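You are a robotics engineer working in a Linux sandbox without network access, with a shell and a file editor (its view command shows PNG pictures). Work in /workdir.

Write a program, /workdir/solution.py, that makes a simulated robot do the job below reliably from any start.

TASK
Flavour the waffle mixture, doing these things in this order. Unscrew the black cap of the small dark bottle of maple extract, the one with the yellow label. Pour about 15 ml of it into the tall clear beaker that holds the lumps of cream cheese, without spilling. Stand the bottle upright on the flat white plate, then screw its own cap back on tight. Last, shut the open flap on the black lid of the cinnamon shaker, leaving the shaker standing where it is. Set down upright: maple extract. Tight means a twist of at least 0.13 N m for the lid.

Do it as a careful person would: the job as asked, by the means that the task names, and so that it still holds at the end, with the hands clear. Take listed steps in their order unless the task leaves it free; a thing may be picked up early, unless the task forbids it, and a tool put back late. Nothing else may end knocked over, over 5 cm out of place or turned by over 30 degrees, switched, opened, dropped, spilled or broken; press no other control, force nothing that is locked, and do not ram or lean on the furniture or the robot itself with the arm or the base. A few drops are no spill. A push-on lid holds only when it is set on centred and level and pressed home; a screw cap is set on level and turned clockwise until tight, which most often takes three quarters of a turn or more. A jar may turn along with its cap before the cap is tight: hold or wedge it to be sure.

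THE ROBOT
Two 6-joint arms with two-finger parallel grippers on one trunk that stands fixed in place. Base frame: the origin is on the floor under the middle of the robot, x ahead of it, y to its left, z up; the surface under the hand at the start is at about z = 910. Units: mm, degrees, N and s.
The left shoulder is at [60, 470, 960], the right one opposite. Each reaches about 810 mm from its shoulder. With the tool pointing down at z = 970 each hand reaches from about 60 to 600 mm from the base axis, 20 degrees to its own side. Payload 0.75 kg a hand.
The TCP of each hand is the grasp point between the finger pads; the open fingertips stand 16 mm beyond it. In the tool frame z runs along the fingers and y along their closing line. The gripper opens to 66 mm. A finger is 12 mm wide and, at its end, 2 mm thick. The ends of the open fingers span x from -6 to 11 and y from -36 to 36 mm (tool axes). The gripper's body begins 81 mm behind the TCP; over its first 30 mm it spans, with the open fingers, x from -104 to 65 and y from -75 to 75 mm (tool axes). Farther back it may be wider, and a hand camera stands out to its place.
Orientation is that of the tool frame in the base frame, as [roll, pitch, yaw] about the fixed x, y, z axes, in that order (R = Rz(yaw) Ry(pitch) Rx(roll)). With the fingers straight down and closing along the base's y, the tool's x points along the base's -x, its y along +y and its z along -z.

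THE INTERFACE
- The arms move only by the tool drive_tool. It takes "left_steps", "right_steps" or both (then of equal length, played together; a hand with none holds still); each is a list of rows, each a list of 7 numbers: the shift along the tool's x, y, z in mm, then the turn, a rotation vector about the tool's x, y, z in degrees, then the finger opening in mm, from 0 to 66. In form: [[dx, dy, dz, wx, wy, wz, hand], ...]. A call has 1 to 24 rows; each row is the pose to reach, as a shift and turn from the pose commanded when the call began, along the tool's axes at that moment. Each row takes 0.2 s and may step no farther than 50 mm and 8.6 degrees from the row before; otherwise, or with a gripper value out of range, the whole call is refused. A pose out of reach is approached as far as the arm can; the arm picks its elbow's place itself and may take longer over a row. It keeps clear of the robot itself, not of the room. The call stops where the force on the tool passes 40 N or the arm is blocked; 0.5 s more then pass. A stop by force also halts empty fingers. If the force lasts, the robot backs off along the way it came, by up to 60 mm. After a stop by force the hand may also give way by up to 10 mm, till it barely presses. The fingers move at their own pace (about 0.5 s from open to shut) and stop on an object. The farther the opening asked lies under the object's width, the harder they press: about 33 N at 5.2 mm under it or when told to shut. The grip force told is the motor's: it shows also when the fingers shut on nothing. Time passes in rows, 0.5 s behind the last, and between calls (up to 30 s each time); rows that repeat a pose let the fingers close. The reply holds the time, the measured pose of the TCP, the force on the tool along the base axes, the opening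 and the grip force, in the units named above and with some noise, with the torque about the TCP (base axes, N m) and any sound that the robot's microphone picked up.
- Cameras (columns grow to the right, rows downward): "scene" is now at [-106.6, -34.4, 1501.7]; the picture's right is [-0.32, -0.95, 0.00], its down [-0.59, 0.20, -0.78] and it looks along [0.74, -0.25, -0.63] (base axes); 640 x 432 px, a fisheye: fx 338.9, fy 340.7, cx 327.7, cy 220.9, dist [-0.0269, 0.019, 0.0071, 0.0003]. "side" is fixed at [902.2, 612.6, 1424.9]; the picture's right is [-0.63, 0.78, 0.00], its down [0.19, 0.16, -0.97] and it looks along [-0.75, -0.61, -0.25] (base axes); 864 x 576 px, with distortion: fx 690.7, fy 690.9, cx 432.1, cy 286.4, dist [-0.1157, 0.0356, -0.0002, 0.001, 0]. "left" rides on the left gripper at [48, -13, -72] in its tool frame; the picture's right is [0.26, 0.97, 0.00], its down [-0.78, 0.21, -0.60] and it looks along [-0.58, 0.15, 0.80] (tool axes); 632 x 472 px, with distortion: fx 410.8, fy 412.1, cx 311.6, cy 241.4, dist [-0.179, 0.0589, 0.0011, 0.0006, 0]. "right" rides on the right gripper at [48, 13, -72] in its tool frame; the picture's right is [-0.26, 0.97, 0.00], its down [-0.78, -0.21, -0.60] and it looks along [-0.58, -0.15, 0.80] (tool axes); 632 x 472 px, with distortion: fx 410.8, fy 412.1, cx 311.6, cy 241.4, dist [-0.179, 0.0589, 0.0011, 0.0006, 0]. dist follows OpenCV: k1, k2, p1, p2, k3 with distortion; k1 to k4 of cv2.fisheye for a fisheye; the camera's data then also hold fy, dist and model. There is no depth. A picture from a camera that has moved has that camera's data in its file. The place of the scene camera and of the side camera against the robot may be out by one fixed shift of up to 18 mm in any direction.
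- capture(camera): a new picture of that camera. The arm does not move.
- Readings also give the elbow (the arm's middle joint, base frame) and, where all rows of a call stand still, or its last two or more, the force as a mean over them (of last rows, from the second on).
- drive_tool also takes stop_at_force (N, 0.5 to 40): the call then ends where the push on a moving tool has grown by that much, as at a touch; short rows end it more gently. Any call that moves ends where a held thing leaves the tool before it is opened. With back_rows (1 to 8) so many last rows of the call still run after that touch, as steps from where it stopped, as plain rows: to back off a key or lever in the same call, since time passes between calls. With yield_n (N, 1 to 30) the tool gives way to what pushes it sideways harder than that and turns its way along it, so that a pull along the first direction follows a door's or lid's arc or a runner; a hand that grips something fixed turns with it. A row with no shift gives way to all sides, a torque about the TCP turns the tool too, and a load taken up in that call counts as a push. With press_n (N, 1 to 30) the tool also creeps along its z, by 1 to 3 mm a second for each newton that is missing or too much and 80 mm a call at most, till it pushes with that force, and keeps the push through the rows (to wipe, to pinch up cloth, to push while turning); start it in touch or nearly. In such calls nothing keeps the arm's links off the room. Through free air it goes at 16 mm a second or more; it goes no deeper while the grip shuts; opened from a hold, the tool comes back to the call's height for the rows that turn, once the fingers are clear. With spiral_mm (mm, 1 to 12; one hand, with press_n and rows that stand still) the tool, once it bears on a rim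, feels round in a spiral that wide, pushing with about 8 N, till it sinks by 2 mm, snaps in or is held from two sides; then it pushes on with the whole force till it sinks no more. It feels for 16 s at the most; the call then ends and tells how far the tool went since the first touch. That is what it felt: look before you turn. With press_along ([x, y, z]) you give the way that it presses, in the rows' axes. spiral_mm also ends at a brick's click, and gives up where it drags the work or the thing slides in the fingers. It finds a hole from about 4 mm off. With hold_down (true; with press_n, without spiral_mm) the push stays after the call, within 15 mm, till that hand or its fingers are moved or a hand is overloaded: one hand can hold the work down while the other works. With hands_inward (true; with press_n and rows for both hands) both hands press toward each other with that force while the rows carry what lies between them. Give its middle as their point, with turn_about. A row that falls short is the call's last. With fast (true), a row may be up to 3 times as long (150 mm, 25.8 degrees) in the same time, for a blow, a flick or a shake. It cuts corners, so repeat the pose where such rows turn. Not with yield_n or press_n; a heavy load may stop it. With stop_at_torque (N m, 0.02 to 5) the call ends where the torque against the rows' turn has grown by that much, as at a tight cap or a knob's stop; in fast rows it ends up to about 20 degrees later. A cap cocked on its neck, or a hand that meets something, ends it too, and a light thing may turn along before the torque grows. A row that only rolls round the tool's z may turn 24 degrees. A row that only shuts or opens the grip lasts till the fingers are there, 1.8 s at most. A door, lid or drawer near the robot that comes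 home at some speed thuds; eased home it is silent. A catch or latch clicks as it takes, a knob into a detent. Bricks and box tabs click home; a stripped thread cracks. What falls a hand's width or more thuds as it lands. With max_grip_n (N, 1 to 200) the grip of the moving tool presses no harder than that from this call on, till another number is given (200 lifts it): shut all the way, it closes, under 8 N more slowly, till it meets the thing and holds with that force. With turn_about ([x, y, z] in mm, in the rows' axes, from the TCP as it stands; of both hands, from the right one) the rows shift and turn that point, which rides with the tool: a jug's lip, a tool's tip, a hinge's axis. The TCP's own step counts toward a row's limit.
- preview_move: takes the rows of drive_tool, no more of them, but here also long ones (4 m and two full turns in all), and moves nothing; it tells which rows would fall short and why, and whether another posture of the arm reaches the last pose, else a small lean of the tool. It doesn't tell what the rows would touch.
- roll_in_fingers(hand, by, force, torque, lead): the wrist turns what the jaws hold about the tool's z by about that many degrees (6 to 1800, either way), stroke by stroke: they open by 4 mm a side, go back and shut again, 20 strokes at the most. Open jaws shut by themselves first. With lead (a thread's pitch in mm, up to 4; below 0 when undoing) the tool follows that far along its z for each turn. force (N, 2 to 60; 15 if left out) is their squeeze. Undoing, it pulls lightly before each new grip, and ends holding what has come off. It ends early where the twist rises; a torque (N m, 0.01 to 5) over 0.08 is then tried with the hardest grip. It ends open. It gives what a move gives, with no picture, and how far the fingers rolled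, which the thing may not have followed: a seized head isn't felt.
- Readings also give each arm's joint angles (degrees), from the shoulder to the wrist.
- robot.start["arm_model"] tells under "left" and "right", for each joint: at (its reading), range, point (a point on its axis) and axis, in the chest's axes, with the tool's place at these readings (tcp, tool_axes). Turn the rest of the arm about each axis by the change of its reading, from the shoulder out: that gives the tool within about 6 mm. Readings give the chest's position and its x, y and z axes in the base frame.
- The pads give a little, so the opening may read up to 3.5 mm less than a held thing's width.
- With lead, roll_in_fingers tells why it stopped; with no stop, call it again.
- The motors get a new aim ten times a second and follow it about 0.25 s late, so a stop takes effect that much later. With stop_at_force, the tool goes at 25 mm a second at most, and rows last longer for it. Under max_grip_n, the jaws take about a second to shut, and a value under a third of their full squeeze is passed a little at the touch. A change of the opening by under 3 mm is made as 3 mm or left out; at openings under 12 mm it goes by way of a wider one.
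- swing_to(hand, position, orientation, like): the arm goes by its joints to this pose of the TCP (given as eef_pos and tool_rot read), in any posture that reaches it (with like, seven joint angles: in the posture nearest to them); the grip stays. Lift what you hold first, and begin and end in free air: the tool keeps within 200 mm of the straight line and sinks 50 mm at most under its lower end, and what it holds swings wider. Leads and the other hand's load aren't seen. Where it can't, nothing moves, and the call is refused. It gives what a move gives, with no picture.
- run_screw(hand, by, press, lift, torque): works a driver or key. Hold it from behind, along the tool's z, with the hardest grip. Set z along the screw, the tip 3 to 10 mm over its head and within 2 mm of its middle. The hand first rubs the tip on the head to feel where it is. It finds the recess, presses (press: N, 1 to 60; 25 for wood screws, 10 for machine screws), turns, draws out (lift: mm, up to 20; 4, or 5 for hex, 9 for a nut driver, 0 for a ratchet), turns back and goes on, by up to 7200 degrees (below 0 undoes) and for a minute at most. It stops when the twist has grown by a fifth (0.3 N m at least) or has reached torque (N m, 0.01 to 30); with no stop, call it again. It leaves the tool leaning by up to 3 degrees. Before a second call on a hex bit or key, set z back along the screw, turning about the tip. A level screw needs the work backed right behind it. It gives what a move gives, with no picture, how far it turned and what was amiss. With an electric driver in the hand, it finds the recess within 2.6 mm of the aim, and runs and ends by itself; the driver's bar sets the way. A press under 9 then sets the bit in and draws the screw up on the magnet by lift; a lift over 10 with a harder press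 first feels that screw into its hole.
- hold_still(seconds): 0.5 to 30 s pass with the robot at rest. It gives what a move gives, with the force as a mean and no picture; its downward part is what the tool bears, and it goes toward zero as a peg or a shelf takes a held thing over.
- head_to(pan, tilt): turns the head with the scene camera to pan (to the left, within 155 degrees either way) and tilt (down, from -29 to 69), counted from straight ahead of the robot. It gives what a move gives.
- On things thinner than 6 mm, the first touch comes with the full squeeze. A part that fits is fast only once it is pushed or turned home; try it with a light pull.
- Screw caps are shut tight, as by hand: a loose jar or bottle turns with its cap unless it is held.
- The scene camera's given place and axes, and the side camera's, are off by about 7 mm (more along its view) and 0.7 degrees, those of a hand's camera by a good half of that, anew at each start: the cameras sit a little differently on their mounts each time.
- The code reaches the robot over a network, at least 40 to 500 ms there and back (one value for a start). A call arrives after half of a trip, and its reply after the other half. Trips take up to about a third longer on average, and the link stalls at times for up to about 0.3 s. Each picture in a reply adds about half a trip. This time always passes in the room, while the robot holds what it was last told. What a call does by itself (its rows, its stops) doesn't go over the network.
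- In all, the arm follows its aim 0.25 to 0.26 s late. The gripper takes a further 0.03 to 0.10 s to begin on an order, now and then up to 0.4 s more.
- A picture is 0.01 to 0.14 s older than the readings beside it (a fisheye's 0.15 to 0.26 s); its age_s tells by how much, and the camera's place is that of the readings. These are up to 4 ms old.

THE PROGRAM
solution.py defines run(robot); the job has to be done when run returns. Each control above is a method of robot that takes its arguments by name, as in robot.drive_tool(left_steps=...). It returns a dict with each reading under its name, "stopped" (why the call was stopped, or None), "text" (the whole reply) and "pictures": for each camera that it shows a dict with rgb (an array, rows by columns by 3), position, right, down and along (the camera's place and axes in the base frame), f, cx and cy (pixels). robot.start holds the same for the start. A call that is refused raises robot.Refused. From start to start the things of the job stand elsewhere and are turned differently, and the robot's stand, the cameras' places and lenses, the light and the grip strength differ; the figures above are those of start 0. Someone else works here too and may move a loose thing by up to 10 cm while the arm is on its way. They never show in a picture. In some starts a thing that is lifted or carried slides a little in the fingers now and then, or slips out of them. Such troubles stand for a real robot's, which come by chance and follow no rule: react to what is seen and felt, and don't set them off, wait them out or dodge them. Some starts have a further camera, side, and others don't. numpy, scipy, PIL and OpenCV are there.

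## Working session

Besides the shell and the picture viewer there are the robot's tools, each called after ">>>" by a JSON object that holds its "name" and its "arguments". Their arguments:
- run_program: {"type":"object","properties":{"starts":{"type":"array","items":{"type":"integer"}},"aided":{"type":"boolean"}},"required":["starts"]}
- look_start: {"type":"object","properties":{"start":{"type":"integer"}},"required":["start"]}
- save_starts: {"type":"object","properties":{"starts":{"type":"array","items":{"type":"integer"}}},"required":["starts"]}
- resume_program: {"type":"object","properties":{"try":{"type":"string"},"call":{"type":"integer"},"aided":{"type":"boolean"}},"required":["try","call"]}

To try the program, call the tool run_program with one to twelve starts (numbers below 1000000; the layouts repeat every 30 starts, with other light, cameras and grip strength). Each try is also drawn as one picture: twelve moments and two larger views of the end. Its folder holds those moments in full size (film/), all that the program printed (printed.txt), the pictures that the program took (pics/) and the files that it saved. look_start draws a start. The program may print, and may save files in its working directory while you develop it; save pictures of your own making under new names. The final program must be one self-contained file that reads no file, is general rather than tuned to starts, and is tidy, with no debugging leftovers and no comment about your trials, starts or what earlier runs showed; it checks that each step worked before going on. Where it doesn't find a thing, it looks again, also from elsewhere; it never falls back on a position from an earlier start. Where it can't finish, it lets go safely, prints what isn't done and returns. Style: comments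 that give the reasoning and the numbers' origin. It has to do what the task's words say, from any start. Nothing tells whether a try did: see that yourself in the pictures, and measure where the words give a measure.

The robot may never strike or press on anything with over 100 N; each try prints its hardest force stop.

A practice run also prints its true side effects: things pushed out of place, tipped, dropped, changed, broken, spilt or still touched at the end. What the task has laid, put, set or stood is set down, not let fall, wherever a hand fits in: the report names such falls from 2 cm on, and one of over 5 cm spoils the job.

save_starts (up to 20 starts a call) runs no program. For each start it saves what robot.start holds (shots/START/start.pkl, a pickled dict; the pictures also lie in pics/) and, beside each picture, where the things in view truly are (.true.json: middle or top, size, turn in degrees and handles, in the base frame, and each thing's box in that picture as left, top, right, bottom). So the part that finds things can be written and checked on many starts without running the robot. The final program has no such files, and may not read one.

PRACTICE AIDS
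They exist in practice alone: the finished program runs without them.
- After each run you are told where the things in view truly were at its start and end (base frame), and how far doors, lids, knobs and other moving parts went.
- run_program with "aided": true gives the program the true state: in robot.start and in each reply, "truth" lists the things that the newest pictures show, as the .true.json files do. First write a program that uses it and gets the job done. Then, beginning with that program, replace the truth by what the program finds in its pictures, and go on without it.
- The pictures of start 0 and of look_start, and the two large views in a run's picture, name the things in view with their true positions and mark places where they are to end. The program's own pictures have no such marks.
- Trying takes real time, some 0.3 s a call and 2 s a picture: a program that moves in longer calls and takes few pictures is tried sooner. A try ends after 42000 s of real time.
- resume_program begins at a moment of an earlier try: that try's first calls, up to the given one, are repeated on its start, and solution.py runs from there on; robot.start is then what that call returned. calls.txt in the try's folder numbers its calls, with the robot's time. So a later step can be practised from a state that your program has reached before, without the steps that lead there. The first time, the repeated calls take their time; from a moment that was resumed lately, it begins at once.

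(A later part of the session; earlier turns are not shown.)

```bash
cd /workdir; cat src/a_head.py src/b_vision.py
```

```text
"""Flavour the waffle mixture with maple extract.

The right hand lifts the bottle by its cap, the left hand holds its body while the cap is
unscrewed and then pours, watched by the right hand's camera. The right hand takes the open
bottle back by its neck, stands it on the plate and screws the cap on. The left hand shuts the
shaker's flap.

Units are mm, degrees and newtons; places are in the robot's base frame.
"""
import contextlib
import itertools
import math

import cv2
import numpy as np
from scipy.spatial.transform import Rotation

UP = np.array([0.0, 0.0, 1.0])
COUNTER = 910.0  # height of the work top, as given


class Trouble(Exception):
    """A step has failed in a way that trying again has not mended."""


class Slipped(Trouble):
    """What a hand held has left its fingers."""


# ---------------------------------------------------------------------------------- geometry

def norm(v):
    return float(np.linalg.norm(v))


def unit(v):
    v = np.asarray(v, float)
    return v / (np.linalg.norm(v, axis=-1, keepdims=True) + 1e-12)


def flat(v):
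    return np.array([v[0], v[1], 0.0])


def at_height(p, z):
    return np.array([p[0], p[1], z], float)


def heading(azimuth):
    return np.array([math.cos(math.radians(azimuth)), math.sin(math.radians(azimuth)), 0.0])


def bearing(v):
    return math.degrees(math.atan2(v[1], v[0]))


def matrix(rotation_vector):
    return Rotation.from_rotvec(rotation_vector, degrees=True).as_matrix()


def vector(rotation_matrix):
    return Rotation.from_matrix(rotation_matrix).as_rotvec(degrees=True)


def between(a, b):
    """The shortest rotation that takes direction a to direction b."""
    return Rotation.align_vectors([b], [a])[0].as_matrix()


def aim(azimuth, pitch, roll=0.0):
    """Tool axes with the fingers toward azimuth, pitch under the horizon; at roll 0 they close
    level and the camera is underneath."""
    z = heading(azimuth) * math.cos(math.radians(pitch)) - UP * math.sin(math.radians(pitch))
    y = heading(azimuth + 90)
    return np.column_stack([np.cross(y, z), y, z]) @ matrix(UP * roll)


# ------------------------------------------------------------------------------------ vision
# Every thing of the job is a body of revolution. It is found by laying its outline over the
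# picture and asking each piece of the outline for the kind of edge that belongs there.

DARK, YELLOW, TAN, GREY, GLASSY, WHITE = range(6)  # what lies on the inner side of an edge


class Shape:
    """profile: (radius, height, edge kind of the stretch that begins there), from the foot up.
    rings: (radius, height, kind, side, arc), level circles whose inner side is above (-1), below
    (1) or toward the axis (0), seen within arc degrees of their nearest point.
    filling: rates what lies inside the outline, from 0 to 1."""

    def __init__(self, profile, rings=(), step=2.5, filling=None):
        self.profile = np.array([p[:2] for p in profile], float).reshape(-1, 2)
        self.kinds = [p[2] for p in profile]
        self.rings, self.step, self.filling = rings, step, filling
        self.middle = max([p[1] for p in list(profile) + list(rings)]) / 2
        self.known = {}

    def outline(self, out, up):
        """Points, outward directions and kinds of the edges seen from (out, 0, up)."""
        key = (round(math.degrees(math.atan2(up - self.middle, out))),
               round(20 * math.log(math.hypot(out, up - self.middle))))
            self.known[key] = self.trace(np.array([max(out, 1.0), 0.0, up]))

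    def trace(self, eye):
        parts = []

        def add(radius, height, angle, tangent, outward, kind):
            """tangent and outward are given as (radial, around, up)."""
            radius, height, angle = np.broadcast_arrays(radius, height, angle)
            c, s = np.cos(angle), np.sin(angle)
            turned = [np.column_stack([v[0] * c - v[1] * s, v[0] * s + v[1] * c, v[2] + 0 * c])
                      for v in (tangent, outward)]
            parts.append((np.column_stack([radius * c, radius * s, height]), *turned,
                          np.full(len(c), kind)))

        def around(radius):
            return np.linspace(-np.pi, np.pi, 2 * int(np.pi * radius / self.step), endpoint=False)

        runs = np.diff(self.profile, axis=0)
        normals = unit(runs[:, ::-1] * [1, -1])
        for i, (run, normal) in enumerate(zip(runs, normals)):
            radius, height = self.profile[i]
            if self.kinds[i] is None:
                continue
            # A cone's limb lies where its normal is square to the line of sight.
            grazing = normal[0] * radius + normal[1] * (height - eye[2])
            if abs(grazing) < abs(normal[0] * eye[0]):
                count = max(1, int(norm(run) / self.step))
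                along = (np.arange(count) + 0.5) / count
                for side in (-1, 1):
                    add(radius + along * run[0], height + along * run[1],
                        side * math.acos(grazing / (normal[0] * eye[0])),
                        (run[0], 0, run[1]), (normal[0], 0, normal[1]), self.kinds[i])
            # A convex corner shows where only one of its two faces looks at the eye.
            if i and runs[i - 1, 0] * run[1] > runs[i - 1, 1] * run[0]:
                angle = around(radius)
                before, after = (n[0] * (eye[0] * np.cos(angle) - radius) + n[1] * (eye[2] - height)
                                 for n in (normals[i - 1], normal))
                mean = normals[i - 1] + normal
                add(radius, height, angle[before * after < 0], (0, 1, 0), (mean[0], 0, mean[1]),
                    self.kinds[i])
        limbs = sum(len(part[0]) for part in parts)
        for radius, height, kind, side, arc in self.rings:
            angle = around(radius)
            add(radius, height, angle[np.abs(angle) <= math.radians(arc)], (0, 1, 0),
                (1 - abs(side), 0, side), kind)

        points, tangents, outward, kinds = map(np.concatenate, zip(*parts))
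        sight = unit(eye - points)
        across = unit(np.cross(tangents, sight))
        across *= np.sign((across * outward).sum(1))[:, None]
        painted = np.arange(len(points)) >= limbs
        seen = np.ones(len(points), bool)
        if len(self.profile):  # drop edges that have the body itself before or behind them
            ray = points[:, None] + sight[:, None] * np.arange(-90, 90, 1.5)[:, None]
            heights = self.profile[:, 1] + 1e-6 * np.arange(len(self.profile))
            wall = np.interp(ray[..., 2], heights, self.profile[:, 0], left=0, right=0)
            inside = np.hypot(ray[..., 0], ray[..., 1]) < wall - 0.4
            seen = ~inside[:, 61:].any(1) & (painted | ~inside.any(1))
        return points[seen], across[seen], kinds[seen]


def ring(radius, height, angles):
    return np.array([heading(a) * radius + UP * height for a in angles])


def middle_of(values):
    """The median along the last axis, with unseen values counted as low."""
    return np.median(np.nan_to_num(values, nan=-9), -1)


def ramp(value, bad, good):
    return np.clip((value - bad) / (good - bad), 0.1, 1)


def holds_cheese(view, place):
    """Pale, slightly warm lumps fill the lowest 40 mm of the beaker, over its cold grey foot.
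    The wooden board is far warmer than either."""
    lumps = place(np.vstack([ring(12, 28, range(0, 360, 60)), ring(18, 22, (-50, 0, 50))]))
    foot = place(ring(41, 4, range(-60, 61, 20)))
    warmth = np.nan_to_num(view.at(view.warmth, lumps))
    warmer = middle_of(warmth) + middle_of(-view.at(view.warmth, foot))
    beside = np.nan_to_num(view.at(view.warmth, place(ring(60, 0, range(-105, 106, 15)))))
    return (ramp(warmer, 0, 0.04) * ramp(np.sort(warmth)[..., -3], 0.2, 0.14)
            * ramp((beside < 0.08).mean(-1), 0.4, 0.9)
            * ramp(middle_of(view.at(view.light, lumps)), 0.25, 0.45))


def is_plate(view, place):
    """The plate is pale all over, and its near rim casts a shadow, which a paper does not."""
    face = place(np.vstack([ring(35, 8, range(0, 360, 45)), ring(70, 15, range(0, 360, 20))]))
    pale = (view.at(view.light, face) > 0.7) & (view.at(view.warmth, face) < 0.08)
    rim, under = (view.at(view.light, place(ring(radius, 19, range(-50, 51, 10)))) for radius in (76, 91))
    return ramp(pale.mean(-1), 0, 0.7) * ramp(middle_of(1 - under / (rim + 0.01)), 0, 0.12)


# Sizes are measured from pictures of the things themselves.
BOTTLE_RADIUS, BOTTLE_HEIGHT, CAPPED_HEIGHT, CAP_HEIGHT = 20.0, 91.0, 94.0, 18.0
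GLASS = [(0, 0, DARK), (17.6, 0, DARK), (20.1, 2.5, DARK), (20.1, 6.3, YELLOW), (20.1, 55.2, DARK),
         (18.7, 61.6, DARK), (15.1, 65.6, DARK), (11.9, 69.5, DARK), (8.5, 74, DARK)]
LABEL = [(20.1, 6.3, YELLOW, -1, 65), (20.1, 55.2, YELLOW, 1, 65)]
CAPPED = Shape(GLASS + [(8.5, 76.3, DARK), (11.3, 76.3, DARK), (11.3, 93, DARK), (10.3, 94, DARK),
                        (0, 94, None)], LABEL)
UNCAPPED = Shape(GLASS + [(8.5, 91, DARK), (0, 91, None)], LABEL)
LABELLED = Shape([(20.1, 6.3, YELLOW), (20.1, 55.2, None)], LABEL)  # shows among black fingers too
CAP = Shape([(0, 0, DARK), (11.3, 0, DARK), (11.3, 16.8, DARK), (10.3, 17.8, DARK), (0, 17.8, None)],
            step=1.5)
BEAKER_RADIUS, BEAKER_HEIGHT = 58.0, 190.0  # with the spout
BEAKER = Shape([(36.4, 26, GLASSY), (44, 118, None)], [(51.2, 1, GREY, 0, 110)], 4, holds_cheese)
PLATE_RADIUS, PLATE_HEIGHT, PLATE_FLOOR = 85.0, 20.0, 7.0
PLATE = Shape([], [(83.5, 19, WHITE, 0, 180)], 6, is_plate)
PLATE_RIM = Shape([], PLATE.rings, 4)
SHAKER_RADIUS, SHAKER_HEIGHT, FLAP_LENGTH = 31.0, 131.0, 33.0
SHAKER = Shape([(0, 0, TAN), (30.5, 2, TAN), (30.5, 98, None), (31, 106, DARK), (31, 130, DARK),
                (0, 130, None)], [(31, 106, DARK, -1, 65)], step=4)
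# A finger's outline, as seen from its hand's camera: the far edge, the tip and the outer near
# edge. Each is two ends in tool axes, with y counted outward from the pad, and its outer side.
FINGER = [((-1.5, 0.2, 14), (-14.9, 3.8, -24), (-1, 0, 0)), ((1, 0, 16), (7, 0, 16), (0, 0, 1)),
          ((9.5, 3.1, 14), (16.2, 17.2, -19), (0, 1, 0))]


class Found:
    def __init__(self, foot, axis, score):
        self.foot, self.axis, self.score = foot, axis, score

    def point(self, height):
        return self.foot + self.axis * height


class View:
    """One picture with its camera, and a map for each kind of edge."""

    def __init__(self, picture):
        self.camera = picture
        self.eye = np.array(picture["position"], float)
        self.axes = np.array([picture[k] for k in ("right", "down", "along")], float)
        self.focal = float(picture["f"])
        # Colours count relative to the brightest third of the picture, which is the pale
        # counter or wall: that takes out the exposure and the colour cast.
        rgb = cv2.GaussianBlur(np.asarray(picture["rgb"], np.float32), (0, 0), 0.7)
        sparse = rgb[::4, ::4].reshape(-1, 3)
        pale = sparse[sparse.min(1) >= np.percentile(sparse.min(1), 70)]
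        self.rgb = rgb / np.maximum(np.median(pale, axis=0), 20)
        r, g, b = cv2.split(self.rgb)
        self.light, self.warmth = self.rgb.mean(2), (r - b) / (r + b + 0.3)
        # Faint edges are sought among pale things alone, or any cord would outshine them.
        faint = np.where(self.light > 0.3, np.log(self.light + 0.05), np.nan).astype(np.float32)
        # Each map is scaled so that a plain edge of its kind is a step of about 1.
        self.maps = {DARK: -2.5 * np.sqrt(np.minimum(self.rgb.max(2), 1) + 0.03),
                     YELLOW: 12 * np.maximum((g - b) / (g + b + 0.15)
                                             - 1.2 * np.maximum(r - g, 0) / (r + g + 0.15), 0),
                     TAN: 7 * self.warmth, GREY: -8 * faint, GLASSY: -12 * faint, WHITE: 10 * faint}

    def project(self, points):
        x, y, z = np.moveaxis((points - self.eye) @ self.axes.T, -1, 0)
        k = self.camera["dist"]
        if self.camera["model"] == "fisheye":
            radius = np.hypot(x, y) + 1e-9
            angle = np.arctan2(radius, z)
            s = angle * angle
            scale = angle * (1 + s * (k[0] + s * (k[1] + s * (k[2] + s * k[3])))) / radius
            u, v = x * scale, y * scale
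        else:
            x, y = x / np.maximum(z, 1e-3), y / np.maximum(z, 1e-3)
            s = np.minimum(x * x + y * y, 2.5)
            scale = 1 + s * (k[0] + s * (k[1] + s * k[4]))
            u = x * scale + 2 * k[2] * x * y + k[3] * (s + 2 * x * x)
            v = y * scale + k[2] * (s + 2 * y * y) + 2 * k[3] * x * y
        return np.stack([self.focal * u + self.camera["cx"],
                         self.camera["fy"] * v + self.camera["cy"]], -1)

    def finger_offset(self, tcp, axes, gap):
        """How far, in tool axes, the hand's own fingers seem to be from their place; and a score."""
        points, across = [], []
        for side, line in itertools.product((-1, 1), FINGER):
            start, end, outward = np.array(line) * [1, side, 1] @ axes.T
            points.append(tcp + side * gap / 2 * axes[:, 1] + np.linspace(start, end, 16))
            normal = unit(np.cross(end - start, self.eye - points[-1]))
            across.append(normal * np.sign(normal @ outward)[:, None])
        points = np.concatenate(points)
        across = self.lay(points, np.concatenate(across))[1]
        offset = np.zeros(3)
        for step, count, cap in ((1.5, 10, 1), (0.4, 5, 1), (0.12, 5, 9)):
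            grid = offset + step * np.array(list(itertools.product(range(-count, count + 1), repeat=3)))
            strength = np.nan_to_num(self.edges(self.project(points + (grid @ axes.T)[:, None]), across[None],
                                                np.full(len(points), DARK), 3 * step + 1))
            best = np.argmax(np.clip(strength, -0.5, cap).mean(1))
            offset = grid[best]
        return offset, float((strength[best] > 0.3).mean())

    def hide_fingers(self, tcp, axes, gap):
        """Blank the hand's own fingers: two wedges that widen from the tips backward."""
        height, width = self.rgb.shape[:2]
        c = self.camera
        pixels = np.stack(np.meshgrid(np.arange(1.5, width, 4), np.arange(1.5, height, 4)), -1)
        lens = np.array([[c["f"], 0, c["cx"]], [0, c["fy"], c["cy"]], [0, 0, 1]], float)
        plane = cv2.undistortPoints(pixels.reshape(-1, 1, 2), lens, np.array(c["dist"], float))[:, 0]
        rays = unit(np.column_stack([plane, np.ones(len(plane))])) @ self.axes @ axes
        x, y, z = ((self.eye - tcp) @ axes + rays[:, None] * np.arange(20, 125, 2)[:, None]).T
        back, out = 17 - z, np.abs(y) - gap / 2
        hit = ((back > 0) & (out > 0.1 * back - 1) & (out < 3 + 0.43 * back)
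               & (x > -1 - 0.35 * back) & (x < 9 + 0.21 * back)).any(0)
        hit = cv2.dilate(hit.reshape(pixels.shape[:2]).astype(np.uint8), np.ones((3, 3)))
        hidden = cv2.resize(hit, (width, height), interpolation=cv2.INTER_NEAREST) > 0
        for image in (self.light, self.warmth, self.maps[DARK]):
            image[hidden] = np.nan

    @staticmethod
    def sample(image, pixels):
        """Values at an array of pixel places; NaN where nothing is seen."""
        places = np.clip(pixels, -9, 9999).astype(np.float32).reshape(-1, pixels.shape[-2], 2)
        values = cv2.remap(image, places, None, cv2.INTER_LINEAR, borderValue=(math.nan,) * 4)
        return values.reshape(pixels.shape[:-1] + image.shape[2:])

    def at(self, image, points):
        return self.sample(image, self.project(points))

    def edges(self, pixels, across, kinds, width):
        """How well an edge of each point's kind lies at pixels[..., point, :]."""
        strength = np.zeros(pixels.shape[:-1], np.float32)
        for kind in np.unique(kinds):
            here = pixels[..., kinds == kind, :]
            step = across[..., kinds == kind, :] * width
            strength[..., kinds == kind] = (self.sample(self.maps[kind], here - step)
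                                            - self.sample(self.maps[kind], here + step))
        return strength

    def lay(self, points, outward):
        pixels = self.project(points)
        return pixels, unit(self.project(points + 0.1 * outward) - pixels)

    def rate(self, shape, place, strength, kinds):
        """One score in 0..1: every kind of edge has to be there, and enough of it in sight."""
        score = 1.0
        for kind in np.unique(kinds):
            part = np.clip(strength[..., kinds == kind], -0.5, 1)
            seen = np.maximum(np.isfinite(part).sum(-1), 0.5 * part.shape[-1])
            score = score * np.maximum(np.nansum(part, -1) / seen, 0.01)
        return score ** (1 / len(np.unique(kinds))) * (shape.filling(self, place) if shape.filling else 1)

    def frame(self, foot, axis):
        """Axes at a thing's foot: toward the eye, sideways, along its axis."""
        toward = unit(self.eye - foot - ((self.eye - foot) @ axis) * axis)
        return np.array([toward, np.cross(axis, toward), axis])

    def search(self, shape, centre, axis, reach, rise, allowed, count):
        """The best few places within reach of centre across the axis, and rise along it."""
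        frame = self.frame(centre, axis)
        out, _, up = frame @ (self.eye - centre)
        pixel = math.hypot(out, up - shape.middle) / self.focal  # mm that one pixel spans
        step = max(2 * pixel, reach / 70, 1.5)
        feet, scores = [], []
        for distance in np.arange(max(out - reach, step), out + reach, step):
            angle = np.arange(-np.pi, np.pi, step / distance)
            toward = np.outer(np.cos(angle), frame[0]) + np.outer(np.sin(angle), frame[1])
            level = self.eye - up * axis - distance * toward
            keep = (np.linalg.norm(level - centre, axis=1) <= reach) & allowed(level)
            if not keep.any():
                continue
            toward, level = toward[keep], level[keep]
            frames = np.stack([toward, np.cross(axis, toward), axis + 0 * toward], 1)
            for lift in np.linspace(-rise, rise, 2 * int(rise / max(step, 4)) + 1) if rise > step else [0]:
                points, outward, kinds = shape.outline(distance, up - lift)
                feet.append(level + lift * axis)

                def place(local):
                    return local @ frames + feet[-1][:, None]

                pixels, across = self.lay(place(points[::2]), outward[::2] @ frames)
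                strength = self.edges(pixels, across, kinds[::2], max(1.6, 0.8 * step / pixel))
                scores.append(self.rate(shape, place, strength, kinds[::2]))
        if not feet:
            return []
        feet, scores, best = np.concatenate(feet), np.concatenate(scores), []
        for _ in range(count):
            best.append(feet[np.argmax(scores)])
            scores[np.linalg.norm(feet - best[-1], axis=1) < 3 * step + 2] = 0
        return best

    def fit(self, shape, foot, axis, lean, rise):
        """Move the outline onto the nearest edges. lean (degrees) and rise (mm) tell how far the
        axis and the height may plausibly be off."""
        foot0, axis0 = foot, axis
        pixel = norm(self.eye - foot - axis * shape.middle) / self.focal
        widest, width = min(10.0, 2 + 3 / pixel), 1.4 + 0.3 / pixel
        for span in (*np.geomspace(widest, 2.5, 5), 2.5, 0):
            frame = self.frame(foot, axis)
            local, outward, kinds = shape.outline(*(frame @ (self.eye - foot))[::2])
            points = foot + local @ frame
            pixels, across = self.lay(points, outward @ frame)
            if not span:
                strength = self.edges(pixels, across, kinds, width)
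                return Found(foot, axis, float(self.rate(shape, lambda p: foot + p @ frame, strength, kinds)))
            offsets = np.arange(-span, span + 0.01, 0.25)
            strength = np.nan_to_num(self.edges(pixels + offsets[:, None, None] * across, across[None],
                                                kinds, 0.8 * width))
            peak = np.argmax(strength * np.exp(-0.5 * (offsets[:, None] / span) ** 2), 0)
            weight = np.clip(strength[peak, np.arange(len(peak))], 0, 1)
            # Five small motions: three shifts and two leans about the middle.
            arm = local - [0, 0, shape.middle]
            motions = [*frame, *(np.outer(arm[:, 2], frame[i]) - np.outer(arm[:, i], axis) for i in (0, 1))]
            slopes = np.array([((self.project(points + 0.001 * m) - pixels) * across).sum(1) / 0.001
                               for m in motions]).T
            stiffness = (2 / np.array([40, 40, rise, math.radians(lean), math.radians(lean)])) ** 2
            home = np.r_[frame @ (foot0 - foot), frame[:2] @ (axis0 - axis)]
            change = np.zeros(5)
            for scale in np.geomspace(span, 0.7, 6):
                w = weight / (1 + ((offsets[peak] - slopes @ change) / scale) ** 2)
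                change = np.linalg.solve(slopes.T @ (slopes * w[:, None]) + np.diag(stiffness),
                                         slopes.T @ (w * offsets[peak]) + stiffness * home)
            middle = foot + axis * shape.middle + change[:3] @ frame
            axis = unit(axis + change[3:] @ frame[:2])
            foot = middle - axis * shape.middle

    def find(self, shape, centre, reach, axis=UP, lean=3.0, rise=12.0, allowed=lambda feet: True):
        starts = self.search(shape, np.asarray(centre, float), axis, reach, rise, allowed, 4)
        fits = [self.fit(shape, foot, axis, lean, max(rise, 1.0)) for foot in starts]
        return max(fits, key=lambda f: f.score, default=Found(centre, axis, 0.0))
```

```bash
cd /workdir; cat src/c_arm.py
```

```text
# -------------------------------------------------------------------------------------- arms

JOINTS = [0, 1, 3, 4, 5, 6]  # of the seven readings, the third is a joint that these arms lack
OPEN = 66.0
# Spheres (x, y, z, radius) in tool axes round the given gripper body, its camera and the wrist.
HAND = [(0, -52, -101, 25), (0, 52, -101, 25), (0, 0, -105, 30), (-42, 0, -108, 30),
        (-76, 0, -108, 32), (50, 0, -92, 30), (0, 0, -145, 45), (0, 0, -195, 45)]


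class Link:
    """The robot, with its newest readings kept at hand."""

    def __init__(self, robot):
        self.robot, self.last, self.heard = robot, robot.start, set()

    def call(self, name, **arguments):
        reply = getattr(self.robot, name)(**arguments)
        if "clock" in reply:
            self.last = reply
        for line in reply["text"].splitlines():
            if line.startswith("heard"):
                self.heard.update(sound for sound in ("click", "thud") if sound in line)
        return reply

    def look(self, camera):
        return View(self.call("capture", camera=camera)["pictures"][camera])


class Arm:
    """One arm. It is commanded in its joints, through rows that follow the joints' path, so that
    the wrist's roll and the elbow never take a surprising way round."""

    def __init__(self, link, side):
        self.link, self.side = link, side
        model = link.robot.start["arm_model"][side]
        chest = np.array(link.last["chest position"], float)
        chest_axes = np.array(link.last["chest axes"], float)
        self.zero = np.array(model["at"], float)[JOINTS]
        self.limits = np.array(model["range"], float)[JOINTS]
        self.pivots = chest + np.array(model["point"], float)[JOINTS] @ chest_axes
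        self.hinges = unit(np.array(model["axis"], float)[JOINTS] @ chest_axes)
        self.tool = (chest + np.array(model["tcp"], float) @ chest_axes,
                     Rotation.from_matrix((np.array(model["tool_axes"], float) @ chest_axes).T).as_matrix())
        self.shoulder = self.pivots[1]
        self.askew = np.zeros(6)  # how far each joint truly stands beyond its reading
        self.order = self.joints  # the joint angles last commanded
        # By how much the order has to lead each joint as its angle falls (row 0) or grows
        # (row 1). Only the shoulder, lifting the arm, sticks by much; the rest is learnt.
        self.lead = np.array([[-0.2, -1.5, -0.3, 0, -0.2, 0], [0.2, 0, 0, 0, 0, 0]])
        self.opening = OPEN  # as last commanded
        camera = View(link.robot.start["pictures"][side])
        self.eye, self.eye_axes = (camera.eye - self.tcp) @ self.axes, camera.axes @ self.axes
        self.eye_trust = 0.5
        self.load = []  # spheres like HAND, round what the fingers hold

    def read(self, name):
        return self.link.last[f"{self.side}_{name}"]

    @property
    def joints(self):
        """The joint readings, sharpened by the tool's reading, which is the steadier."""
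        axes = Rotation.from_euler("xyz", self.read("tool_rot"), degrees=True).as_matrix()
        rough = np.array(self.read("joint angles"))[JOINTS]
        return self.solve(np.array(self.read("eef_pos")), axes, rough, 4, 10)[0] + self.askew

    @property
    def tcp(self):
        return self.forward(self.joints)[0]

    @property
    def axes(self):
        return self.forward(self.joints)[1]

    @property
    def gap(self):
        return self.read("finger_gap")

    def azimuth(self, point):
        return bearing(point - self.shoulder)

    def look(self):
        """The camera is up to 10 mm off its given place. The open fingers, which it has in view,
        tell by how much, as soon as they stand out against something pale."""
        view, tcp, axes = self.link.look(self.side), self.tcp, self.axes
        view.eye, view.axes = tcp + axes @ self.eye, self.eye_axes @ axes.T
        if self.gap > OPEN - 2 and self.eye_trust < 0.93:
            offset, score = view.finger_offset(tcp, axes, self.gap)
            if score > self.eye_trust:
                self.eye, self.eye_trust = self.eye - offset, score
                view.eye = tcp + axes @ self.eye
        view.hide_fingers(tcp, axes, self.gap)
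        return view

    def in_hand(self, thing):
        return Found((thing.foot - self.tcp) @ self.axes, thing.axis @ self.axes, thing.score)

    def in_room(self, thing):
        return Found(self.tcp + self.axes @ thing.foot, self.axes @ thing.axis, thing.score)

    def plumb(self, standing):
        """What stands on the counter is upright, so its seeming lean is the wrist's unread one.
        Takes that into account from now on, and gives the thing's place anew."""
        seen, hinges = self.in_hand(standing), self.forward(self.joints)[3]
        change = np.zeros(6)
        change[3:5] = np.linalg.lstsq(hinges[3:5, :2].T, vector(between(standing.axis, UP))[:2], rcond=0.3)[0]
        self.askew, self.order = self.askew + change, self.order + change
        return self.in_room(seen)

    def forward(self, joints):
        """The tool's place and axes, and each joint's pivot and hinge, for one posture or many."""
        steps = matrix((self.hinges * (joints - self.zero)[..., None]).reshape(-1, 3))
        steps = np.moveaxis(steps.reshape(joints.shape + (3, 3)), -3, 0)
        turn, shift, pivots, hinges = np.eye(3), 0.0, [], []
        for pivot, hinge, step in zip(self.pivots, self.hinges, steps):
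            shift = shift + turn @ pivot
            turn = turn @ step
            pivots.append(shift + 0 * turn[..., 0])
            hinges.append(turn @ hinge)
            shift = shift - turn @ pivot
        return turn @ self.tool[0] + shift, turn @ self.tool[1], np.stack(pivots, -2), np.stack(hinges, -2)

    def solve(self, tcp, axes, joints, rounds=40, damping=4, lever=200, free=1):
        """Damped least squares from the given joints, of which only the free ones move.
        A radian of the tool's turn counts as lever mm; 200 is the hand's length."""
        for _ in range(rounds):
            place, turn, pivots, hinges = self.forward(joints)
            error = np.r_[tcp - place, lever * np.radians(vector(axes @ turn.T))]
            if norm(error) < 0.02:
                break
            slopes = np.vstack([np.cross(hinges, place - pivots).T, lever * hinges.T]) * free
            step = np.degrees(slopes.T @ np.linalg.solve(slopes @ slopes.T + damping ** 2 * np.eye(6), error))
            joints = joints + step / max(1, np.abs(step).max() / 20)
        return joints, norm(error)

    def posture(self, tcp, axes, near=None):
        """Elbow-up joint angles for a pose, with the wrist nearest to near's; None if out of reach."""
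        near = self.order if near is None else near
        wrist = tcp - 200 * axes[:, 2]
        turn = self.zero[0] + self.hinges[0, 2] * self.azimuth(wrist)
        joints, error = self.solve(tcp, axes, np.array([turn, 0, 95, 0, near[4], near[5]]))
        if abs(joints[5]) > 174:
            joints[5] -= math.copysign(360, joints[5])
        # The elbow is straight at 11 degrees; near that the arm cannot correct its sag.
        usable = (np.all((joints > self.limits[:, 0] + 1) & (joints < self.limits[:, 1] - 1))
                  and joints[2] > 24 and abs(joints[3]) < 80)
        return joints if error < 0.5 and usable else None

    def needed(self, tcp, axes, near=None):
        joints = self.posture(tcp, axes, near)
        if joints is None:
            raise Trouble(f"the {self.side} hand cannot reach {np.round(tcp).tolist()}")
        return joints

    def clearance(self, joints, obstacles):
        """Least distance of forearm, hand and load from upright cylinders (x, y, radius, top)."""
        tcp, axes, pivots, _ = self.forward(np.atleast_2d(joints))
        fingers = [(2, side * (self.gap / 2 + 0.8 * radius - 4), z, radius) for side in (-1, 1)
                   for z, radius in ((8, 10), (-14, 14), (-40, 18), (-66, 22))]
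        local = np.array(fingers + HAND + self.load, float)
        forearm = [pivots[:, [4]] + share * (pivots[:, [2]] - pivots[:, [4]]) for share in (0.2, 0.4, 0.6)]
        centres = np.concatenate([tcp[:, None] + local[:, :3] @ axes.transpose(0, 2, 1), *forearm], 1)
        obstacles = np.array(obstacles, float)
        aside = np.linalg.norm(centres[..., None, :2] - obstacles[:, :2], axis=-1) - obstacles[:, 2]
        above = centres[..., None, 2] - obstacles[:, 3]
        distance = np.where((aside > 0) & (above > 0), np.hypot(aside, above), np.maximum(aside, above))
        return (distance.min(-1) - np.r_[local[:, 3], 45, 45, 45]).min(-1)

    def drive(self, *waypoints, speed=150.0, turn=40.0, rest=0, **options):
        """Command a path through joint waypoints; speed in mm/s, turn in degrees/s."""
        path = [self.order]
        for goal in waypoints:
            places, turns = self.forward(np.linspace(path[-1], goal, 9))[:2]
            seconds = 8 * max(np.linalg.norm(np.diff(places, axis=0), axis=1).max() / speed,
                              np.linalg.norm(vector(turns[:-1].transpose(0, 2, 1) @ turns[1:]), axis=1).max() / turn)
            path += list(np.linspace(path[-1], goal, max(1, math.ceil(seconds / 0.2)) + 1)[1:])
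        path = np.array(path[1:] + [path[-1]] * rest)
        for first in range(0, len(path), 24):
            tcp, axes = self.forward(self.order - self.askew)[:2]
            places, turns = self.forward(path[first:first + 24] - self.askew)[:2]
            rows = np.column_stack([(places - tcp) @ axes, vector(axes.T @ turns), np.full(len(places), self.opening)])
            reply = self.link.call("drive_tool", **{f"{self.side}_steps": rows.tolist()}, **options)
            self.order = path[first:first + 24][-1]
            if self.fell_short(reply):
                return False
        return True

    def fell_short(self, reply):
        if not reply["stopped"] and "out of reach" not in reply["text"]:
            return False
        self.order = self.joints
        if "left the tool" in reply["text"]:
            raise Slipped(f"the {self.side} hand has lost what it held")
        return True

    def move(self, *waypoints, **how):
        """Drive through free air, with the order leading each joint by what its friction needs."""
        now = self.joints
        change = waypoints[-1] - (now, *waypoints)[-2]
        way, moving = ((change > 0).astype(int), np.arange(6)), np.abs(change) > 0.02
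        lead = np.where(moving, self.lead[way], self.order - now)
        if not self.drive(*(joints + lead for joints in waypoints), **how):
            raise Trouble(f"the {self.side} arm was stopped on its way")
        self.lead[way] += moving * np.clip(self.order - self.joints - self.lead[way], -0.6, 0.6)

    def swing(self, joints):
        """For moves that straighten the wrist on the way, where rows would stall."""
        tcp, axes = self.forward(joints - self.askew)[:2]
        reply = self.link.call("swing_to", hand=self.side, position=tcp.tolist(),
                               orientation=Rotation.from_matrix(axes).as_euler("xyz", degrees=True).tolist(),
                               like=np.insert(joints - self.askew, 2, 0).tolist())
        self.order = np.array(joints)
        if self.fell_short(reply):
            raise Trouble(f"the {self.side} arm was stopped on its way")

    def go(self, tcp, axes, within=4.0, **how):
        """Along a straight line to a pose nearby, and on to within so many mm of it."""
        start, joints, goal = self.tcp, self.joints, self.needed(tcp, axes)
        shares = np.linspace(0, 1, 2 + int(norm(tcp - start) / 60))[1:]
        on_way = joints + shares[:, None] * (goal - joints)
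        self.move(*(self.solve(start + share * (tcp - start), self.forward(guess)[1], guess)[0]
                    for share, guess in zip(shares, on_way)), **how)
        self.trim(tcp, axes, within)

    def trim(self, tcp, axes, within):
        """The shoulder sticks too much for small steps, so these are left to the other joints and
        the last millimetres to the wrist, at the cost of a slight lean."""
        for _ in range(5):
            miss = tcp - self.tcp
            if norm(miss[:2]) < within and abs(miss[2]) < max(within, 2):
                break
            if norm(miss) > 5:
                self.move(self.solve(tcp, axes, self.joints)[0])
            else:
                arm = norm(miss[:2]) > 2.5 or abs(miss[2]) > max(within, 2)
                self.move(self.solve(tcp, axes, self.joints, 3, lever=40, free=[arm, 0, arm, 1, 1, 1])[0])

    def travel(self, goal, obstacles, speed=150.0):
        """To a posture, 35 mm clear of everything where the two ends leave that much: the places
        of things and the hand's own are each good to about 15 mm."""
        start = self.joints

        def judge(vias):
            points = np.array([start, *vias, goal])
            path = np.concatenate([np.linspace(a, b, 16) for a, b in zip(points, points[1:])])
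            clear = self.clearance(path, obstacles)
            strides = np.linalg.norm(np.diff(self.forward(path)[0], axis=0), axis=1)
            lawful = np.all((vias > self.limits[:, 0] + 1) & (vias < self.limits[:, 1] - 1) & (vias[:, [2]] > 24))
            return strides @ (1 + np.maximum(35 - clear[1:], 0) ** 2 / 20) if lawful else np.inf, clear

        vias = np.linspace(start, goal, 4)[1:3]
        cost, clear = judge(vias)
        enough = min(35, clear[0], clear[-1])
        direct = clear.min() > enough - 1
        random = np.random.default_rng(0)
        for spread in [] if direct else np.geomspace(25, 2, 300):
            # The wrist undoes what shoulder and elbow add to the pitch, so a load stays upright.
            a, b, c = random.normal(0, spread, (3, 2)) * (random.random(2) < 0.7)
            other = vias + np.column_stack([a, b, c, 0 * a, -b - c, 0 * a])
            if (verdict := judge(other))[0] < cost:
                vias, (cost, clear) = other, verdict
        if clear.min() < min(15, enough - 5):
            raise Trouble(f"the {self.side} hand finds no clear way")
        route = [goal] if direct else [*vias, goal]
        if all(start[4] * joints[4] > 0 for joints in route):
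            self.move(*route, speed=speed)
        else:
            for joints in route:
                self.swing(joints)

    def shift(self, offset, roll=0.0, **how):
        """Change the order as it stands, with no regard to friction: for moves in contact."""
        tcp, axes = self.forward(self.order)[:2]
        return self.drive(self.solve(tcp + offset, axes, self.order)[0] + self.rolled(roll), **how)

    def rolled(self, angle):
        """The change of the joints that rolls the tool about its z."""
        return np.r_[np.zeros(5), angle * np.sign(self.hinges[5] @ self.tool[1][:, 2])]

    def roll_to(self, joint_angle):
        self.drive(np.r_[self.order[:5], joint_angle], turn=110)

    def shoulder_step(self):
        """The change of the shoulder alone that lowers the hand by 1 mm. It moves on a slight arc,
        but without the sideways scatter of the other joints' friction."""
        return np.array([0, math.degrees(1 / norm(flat(self.tcp - self.shoulder))), 0, 0, 0, 0])

    def sink_to(self, height):
        for _ in range(8):
            if self.tcp[2] < height + 1.5:
                break
            self.drive(self.order + min(self.tcp[2] - height, 6) * self.shoulder_step())

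    def lower(self, most, by_shoulder=False):
        """Go on downward till something bears the hand, which then falls behind its order.
        5 mm behind are about 6 N, and more than a free joint's scatter."""
        tcp, axes = self.forward(self.order)[:2]
        step = self.shoulder_step() if by_shoulder else self.solve(tcp - UP, axes, self.order)[0] - self.order
        height, ordered, sunk = self.tcp[2], 0, 0
        for count in range(int(most / 3) + 8):
            stuck = sunk < 1 and count < 5  # up to 15 mm of order go into breaking the shoulder free
            self.drive(self.order + 3 * step)
            sunk = height - self.tcp[2]
            ordered = sunk if stuck else ordered + 3
            if ordered - sunk > 5:
                self.drive(self.order - (ordered - sunk - 2) * step)
                return True
            if sunk > most:
                break
        return False

    def bear_down(self, force, roll=0.0):
        """One step toward pushing straight down with this force. Ordering a lower place would also
        push sideways, so each joint is wound up by its own share: about 4 N m to the degree."""
        tcp, _, pivots, hinges = self.forward(self.joints)
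        levers = np.cross(hinges, tcp - pivots) @ -UP / 1000
        missing = np.clip(force - self.read("force")[2], -12, 12)
        return self.drive(self.order + missing * levers / 4.5 + self.rolled(roll), turn=90)

    def set_fingers(self, opening):
        self.opening = opening
        self.drive(self.order, rest=2)
        if opening:
            self.load = []

    def holds(self, width):
        """The pads give, so the reading is up to 3.5 mm short; the rest is for a slanted grip."""
        return width - 6 < self.gap < width + 2

    def check_hold(self, width):
        if not self.holds(width):
            raise Slipped(f"the {self.side} hand has lost what it held")
```

```bash
cd /workdir; cat src/d_job.py
```

```text
# --------------------------------------------------------------------------------------- job

# Each thing with the least score that it has in the scene camera's pictures.
THINGS = {"bottle": (CAPPED, 0.35), "beaker": (BEAKER, 0.35), "plate": (PLATE, 0.45), "shaker": (SHAKER, 0.45)}
HEAD = (-8.0, 47.0)  # pan and tilt that take in all that the arms can reach
CAP_WIDTH, NECK_WIDTH = 23.0, 17.5
# TCP over the bottle's foot, to hold cap or neck as deep as the shoulder lets the fingertips go.
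TOP_GRIP, NECK_GRIP = 90.0, 91.5
BODY_GRIP = 30.0  # the same for the left hand, which has to leave room for the right one
# The hands meet between the shoulders and short of the counter, where nothing can be in the way.
STATION = np.array([110.0, -40.0, 1085.0])
CARRY = 1090.0  # TCP height at which a hanging bottle clears what lies on the counter
# What lies about on the counter, as one vast cylinder: its side is the nearest that the edge comes.
CLUTTER = (9200.0, 0.0, 9000.0, COUNTER + 55)
WOUND, UNWOUND = 165.0, -165.0  # the right wrist's roll at either end of a stroke
WRIST_DOWN, WRIST_UP = np.array([0, 0, 0, 0, 45, 0]), np.array([0, 0, 0, 0, -45, 0])
# The left TCP from the rim's middle while it pours. The mouth, 61 mm from the TCP, and the bottle's
# shoulder, which might drip, are then over the opening, and the bottle stays 8 mm off the spout.
POUR_SIDE, POUR_HEIGHT, HOVER = 72.0, 42.0, 75.0
CAP_GRIP = 19.0  # TCP over the counter to pick the cap up, which leaves 3 mm under the fingertips
PRESS = 32.0  # as hard as the stop at 40 N allows, with the joints' friction in the reading
FINGERTIP = np.array([4.0, 0.0, 16.0])
READY_ROLL = 35.0  # with the hand's pitch a tilt of 45 degrees; a full bottle runs from about 65


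class Job:
    def __init__(self, robot):
        self.link = Link(robot)
        self.left, self.right = Arm(self.link, "left"), Arm(self.link, "right")
        self.home = {arm: arm.order for arm in (self.left, self.right)}
        self.seen = {}  # where the scene camera last saw each thing's foot
        self.bias = np.zeros(3)  # from there to where the right hand finds it
        self.spot = None  # a bare place on the counter

    # ---- finding things

    def place(self, name):
        return self.seen[name] + self.bias

    def sight(self, view, name):
        shape, least = THINGS[name]
        shoulder, reach = (self.right.shoulder, 640) if name == "plate" else (np.zeros(3), 760)
        found = view.find(shape, [450, -80, COUNTER], 560, lean=0.5, rise=0, allowed=lambda feet: (
            (feet[:, 0] > 200) & (np.linalg.norm((feet - shoulder)[:, :2], axis=1) < reach)))
        if found.score > least:
            self.seen[name] = at_height(found.foot, COUNTER)
        return found.score > least

    def survey(self, *needed):
        """Look for all things; for those needed, again with the head turned if they don't show."""
        view = self.link.look("scene")
        missing = [name for name in THINGS if not self.sight(view, name) and name in needed]
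        for pan, tilt in ((0, 0), (20, 5), (-20, -8)) if missing else ():
            self.link.call("head_to", pan=HEAD[0] + pan, tilt=HEAD[1] + tilt)
            self.link.call("hold_still", seconds=0.5)
            other = self.link.look("scene")
            missing = [name for name in missing if not self.sight(other, name)]
        if missing:
            raise Trouble(f"cannot find the {missing[0]}")
        return view

    def tall_things(self):
        return [(*self.place("beaker")[:2], BEAKER_RADIUS, COUNTER + BEAKER_HEIGHT),
                (*self.place("shaker")[:2], SHAKER_RADIUS, COUNTER + SHAKER_HEIGHT + FLAP_LENGTH)]

    def travel(self, arm, tcp, axes, near=None, also=(), **how):
        arm.travel(arm.needed(tcp, axes, near), [CLUTTER, *self.tall_things(), *also], **how)

    def go_home(self, arm, also=()):
        arm.travel(self.home[arm], [CLUTTER, *self.tall_things(), *also])

    def bare_spot(self, view):
        """The place in easy reach of the right hand with the most plain, pale counter round it.
        The spot chosen before stays while it has room for the open fingers."""
        x, y = np.meshgrid(np.arange(150, 700, 4.0), np.arange(-850, -50, 4.0))
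        grid = np.stack([x, y, np.full_like(x, COUNTER)], -1)
        light = np.nan_to_num(view.at(view.light, grid - self.bias))
        plain = (light > 0.5) & (cv2.morphologyEx(light, cv2.MORPH_GRADIENT, np.ones((3, 3))) < 0.07)
        room = 4 * cv2.distanceTransform(np.pad(plain, 1).astype(np.uint8), cv2.DIST_L2, 5)[1:-1, 1:-1]
        # The rolling gripper sweeps 128 mm; it has to miss the beaker and a bottle on the plate.
        for name, berth in (("plate", 130), ("beaker", 170), ("shaker", 140)):
            room = np.minimum(room, np.linalg.norm(grid - self.place(name), axis=-1) - berth)
        if self.spot is None or room.flat[np.argmin(np.linalg.norm(grid - self.spot, axis=-1))] < 35:
            reach = np.linalg.norm((grid - self.right.shoulder)[..., :2], axis=-1)
            remote = np.abs(reach - 380) + 0.3 * np.linalg.norm(grid - self.place("plate"), axis=-1)
            worth = np.where((reach > 320) & (reach < 485), np.minimum(room, 80) - 0.05 * remote, 0)
            if worth.max() < 20:
                raise Trouble("no bare place on the counter")
            self.spot = grid.reshape(-1, 3)[np.argmax(worth)]
        return self.spot

    # ---- the bottle in the right hand

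    def down(self, point, roll=0.0):
        return aim(self.right.azimuth(point), 90, roll)

    def grasp_poses(self, foot, axes):
        """Two poses to look from, on the camera's side, the grasp, and the lift. The middle of the
        pads, 8 mm beyond the TCP, meets the same height however the tool is pitched."""
        grasp = foot + UP * (TOP_GRIP - 8) - 8 * axes[:, 2]
        lifted = at_height(grasp + 30 * unit(flat(self.right.shoulder - foot)), CARRY)
        return [grasp + axes @ [30, 0, -95], grasp + axes @ [10, 0, -45], grasp, lifted]

    def choose_grasp(self, foot):
        """Straight down if it can be; else pitched and turned as little as reach and room ask."""
        arm, options = self.right, []
        ways = ([(90, 0, roll) for roll in range(-135, 136, 45)]
                + [(pitch, swerve, 0) for pitch in (75, 60, 45) for swerve in range(-60, 61, 15)])
        for pitch, swerve, roll in ways:
            axes = aim(arm.azimuth(foot) + swerve, pitch, roll)
            postures = [arm.posture(tcp, axes, self.home[arm]) for tcp in self.grasp_poses(foot, axes)]
            if all(joints is not None and joints[2] > 36 and joints[4] > 15 for joints in postures):
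                room = arm.clearance(np.array(postures), self.tall_things()).min()
                awkward = (90 - pitch) / 5 + (abs(swerve) + abs(roll) / 3) / 15
                options.append((min(room, 35) - awkward, room, axes))
        _, room, axes = max(options, key=lambda option: option[0], default=(0, 0, None))
        if room < 5:
            raise Trouble("no room or reach to take the bottle")
        return axes

    def close_in(self):
        """Bring the open fingers round the cap, looking before each step; None if it is lost."""
        arm = self.right
        for _ in range(4):
            foot = self.place("bottle")
            axes = self.choose_grasp(foot)
            self.travel(arm, self.grasp_poses(foot, axes)[0], axes, self.home[arm],
                        [(*foot[:2], BOTTLE_RADIUS, COUNTER + CAPPED_HEIGHT)])
            in_sight = self.sight(self.link.look("scene"), "bottle")
            if norm(self.place("bottle") - foot) > 15:
                continue
            found = arm.look().find(CAPPED, foot, 50, rise=20)
            if found.score < 0.15:
                return None
            found = arm.plumb(found)
            if in_sight:  # both cameras saw it at once, so their difference holds for all things
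                self.bias = flat(found.foot - self.seen["bottle"])
            self.seen["bottle"] = at_height(found.foot, COUNTER) - self.bias
            if norm(flat(found.foot - foot)) < 15:
                break
        else:
            return None
        for step, within in ((1, 3), (2, 1.5), (2, 1.5)):
            tcp = self.grasp_poses(found.foot, axes)[step]
            if norm(tcp - arm.tcp) < 2.5:
                break
            arm.go(tcp, axes, within, speed=80)
            found = arm.look().find(CAPPED, found.foot, 12)
            if found.score < 0.15:
                return None
            found = arm.plumb(found)
        if in_sight and norm(flat(found.foot - self.place("bottle"))) < 20:
            self.bias = flat(found.foot - self.seen["bottle"])
        return found

    def pick_bottle(self):
        arm = self.right
        self.survey("bottle")
        found = self.close_in()
        if not found:
            return False
        arm.set_fingers(0)
        arm.check_hold(CAP_WIDTH)
        self.hang(found)
        away = unit(flat(found.foot - self.place("beaker")))
        arm.go(arm.tcp + 20 * UP + 5 * away, arm.axes, within=10, speed=50)
        arm.check_hold(CAP_WIDTH)
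        arm.go(self.grasp_poses(at_height(found.foot, COUNTER), arm.axes)[3], arm.axes, within=10, speed=80)
        return True

    def start_over(self):
        """Open the right hand and take it out of the scene camera's way."""
        arm = self.right
        arm.set_fingers(OPEN)
        if arm.tcp[2] < COUNTER + CAPPED_HEIGHT + 40:
            arm.go(arm.tcp + arm.axes @ [10, 0, -45], arm.axes, within=10)
        self.go_home(arm)

    def hang(self, bottle):
        self.hanging = self.right.in_hand(bottle)
        self.right.load = [(*self.hanging.point(height), 24) for height in (18, 48)]

    def hang_cap(self, below):
        self.hanging, self.right.load = Found(below * UP, -UP, 1.0), [(0, 0, 8, 14)]

    def set_down(self, spot, look_again):
        """Stand what the right hand holds on a spot, which look_again() tells anew from above it."""
        arm = self.right

        def pose(height):
            axes = self.down(spot) @ between(self.hanging.axis, -UP)
            return spot + UP * height - axes @ self.hanging.foot, axes

        for _ in range(4):
            height = next((h for h in range(90, 40, -10) if arm.posture(*pose(h)) is not None), 40)
            self.travel(arm, *pose(height), speed=120)
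            spot, before = look_again(), spot
            if norm(spot - before) < 30:
                break
        else:
            raise Trouble("the place to set down on keeps changing")
        # The hand is truly up to 12 mm lower than it reads, and the load may have slid down.
        arm.go(*pose(28), speed=80)
        if not arm.lower(48):
            raise Trouble("found no ground to set down on")
        stood = arm.in_room(self.hanging).foot
        arm.set_fingers(arm.gap + 14)
        return stood

    def set_aside(self):
        return self.set_down(self.spot, lambda: self.bare_spot(self.survey()))

    def withdraw(self, distance=45.0):
        arm = self.right
        arm.go(arm.tcp - distance * arm.axes[:, 2], arm.axes, within=10, speed=80)
        arm.set_fingers(OPEN)

    def fetch_bottle(self):
        """Unscrewing is a roll of the wrist, so the cap has to be held from straight above.
        A bottle that allows only a slanted grip is first moved to a better place."""
        self.link.call("head_to", pan=HEAD[0], tilt=HEAD[1])
        self.link.call("hold_still", seconds=0.5)
        self.bare_spot(self.survey(*THINGS))
        for _ in range(8):
            try:
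                if not self.pick_bottle():
                    self.start_over()
                elif self.right.axes[2, 2] > -0.99:
                    self.set_aside()
                    self.withdraw(80)
                else:
                    self.travel(self.right, STATION, self.down(STATION, WOUND), speed=120)
                    return self.right.check_hold(CAP_WIDTH)
            except Slipped:
                self.start_over()
        raise Trouble("cannot get hold of the bottle")

    # ---- two hands at the station

    def hand_to_left(self):
        left, right = self.left, self.right
        bottle = right.in_room(self.hanging)
        axes = aim(left.azimuth(STATION), 0)
        # The wrist bends up for a level hand so near the shoulder. The arm turns first, folded.
        ready = left.needed(bottle.point(BODY_GRIP) - 100 * axes[:, 2], axes, WRIST_UP)
        left.travel(np.r_[ready[0], self.home[left][1:]], [CLUTTER, *self.tall_things()])
        left.swing(ready)
        for back, reach in ((50, 35), (0, 12), (0, 8)):
            bottle = left.look().find(LABELLED, bottle.foot, reach, bottle.axis, lean=4, rise=reach)
            if bottle.score < 0.2:
                raise Trouble("the left hand cannot see the bottle")
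            level = between(UP, bottle.axis) @ axes
            left.go(bottle.point(BODY_GRIP) - back * level[:, 2], level, within=4 if back else 2, speed=80)
        left.set_fingers(0)
        if not left.holds(2 * BOTTLE_RADIUS):
            raise Trouble("the left hand has missed the bottle")
        self.held = Found(np.array([BODY_GRIP, 0, 0]), np.array([-1.0, 0, 0]), 1.0)
        left.load = [(-height, 0, 0, 22) for height in (-12, 15, 42)]

    def look_at_held(self):
        """How the bottle lies in the left hand."""
        left = self.left
        for _ in range(2):
            believed = left.in_room(self.held)
            bottle = left.look().find(LABELLED, believed.foot, 12, believed.axis, lean=5, rise=15)
            if bottle.score > 0.2 and left.holds(2 * BOTTLE_RADIUS):
                self.held = left.in_hand(bottle)
                return self.held
        raise Trouble("the left hand has lost the bottle")

    def mend_grip(self):
        """The bottle may have slid in the right hand, which has to hold the cap deep and in line."""
        right = self.right
        for _ in range(3):
            believed = right.in_room(self.hanging)
            bottle = right.look().find(CAPPED, believed.foot - 6 * UP, 12, believed.axis, lean=3, rise=16)
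            if bottle.score < 0.2:
                return
            self.hang(bottle)
            if norm(bottle.point(TOP_GRIP) - right.tcp) < 4:
                return
            right.set_fingers(CAP_WIDTH + 15)
            right.go(bottle.point(TOP_GRIP), between(right.axes[:, 2], -bottle.axis) @ right.axes, within=1.5, speed=40)
            right.set_fingers(0)
            self.hang(bottle)

    def unscrew(self):
        left, right = self.left, self.right
        self.mend_grip()
        self.grip_height = (right.tcp - right.in_room(self.hanging).foot)[2]
        for _ in range(4):
            right.shift(2 * UP, UNWOUND - right.order[5], turn=50)
            self.station = {arm: arm.joints for arm in (left, right)}
            # A cap that is off lets the hands part; one still on its thread takes the bottle along.
            apart, order = right.tcp[2] - left.tcp[2], right.order
            right.go(right.tcp + 22 * UP, right.axes, within=30, speed=30)
            if right.tcp[2] - left.tcp[2] > apart + 13 and right.holds(CAP_WIDTH):
                self.hang_cap(16)
                self.held_at_first = self.look_at_held()
                return
            right.drive(order, speed=30)
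            right.set_fingers(CAP_WIDTH + 15)
            right.roll_to(WOUND)
            right.set_fingers(0)
        raise Trouble("the cap does not come off")

    def park_cap(self):
        self.right.go(self.right.tcp + 30 * UP, self.right.axes, within=10)
        self.cap = at_height(self.set_aside(), COUNTER)
        self.withdraw(90)
```

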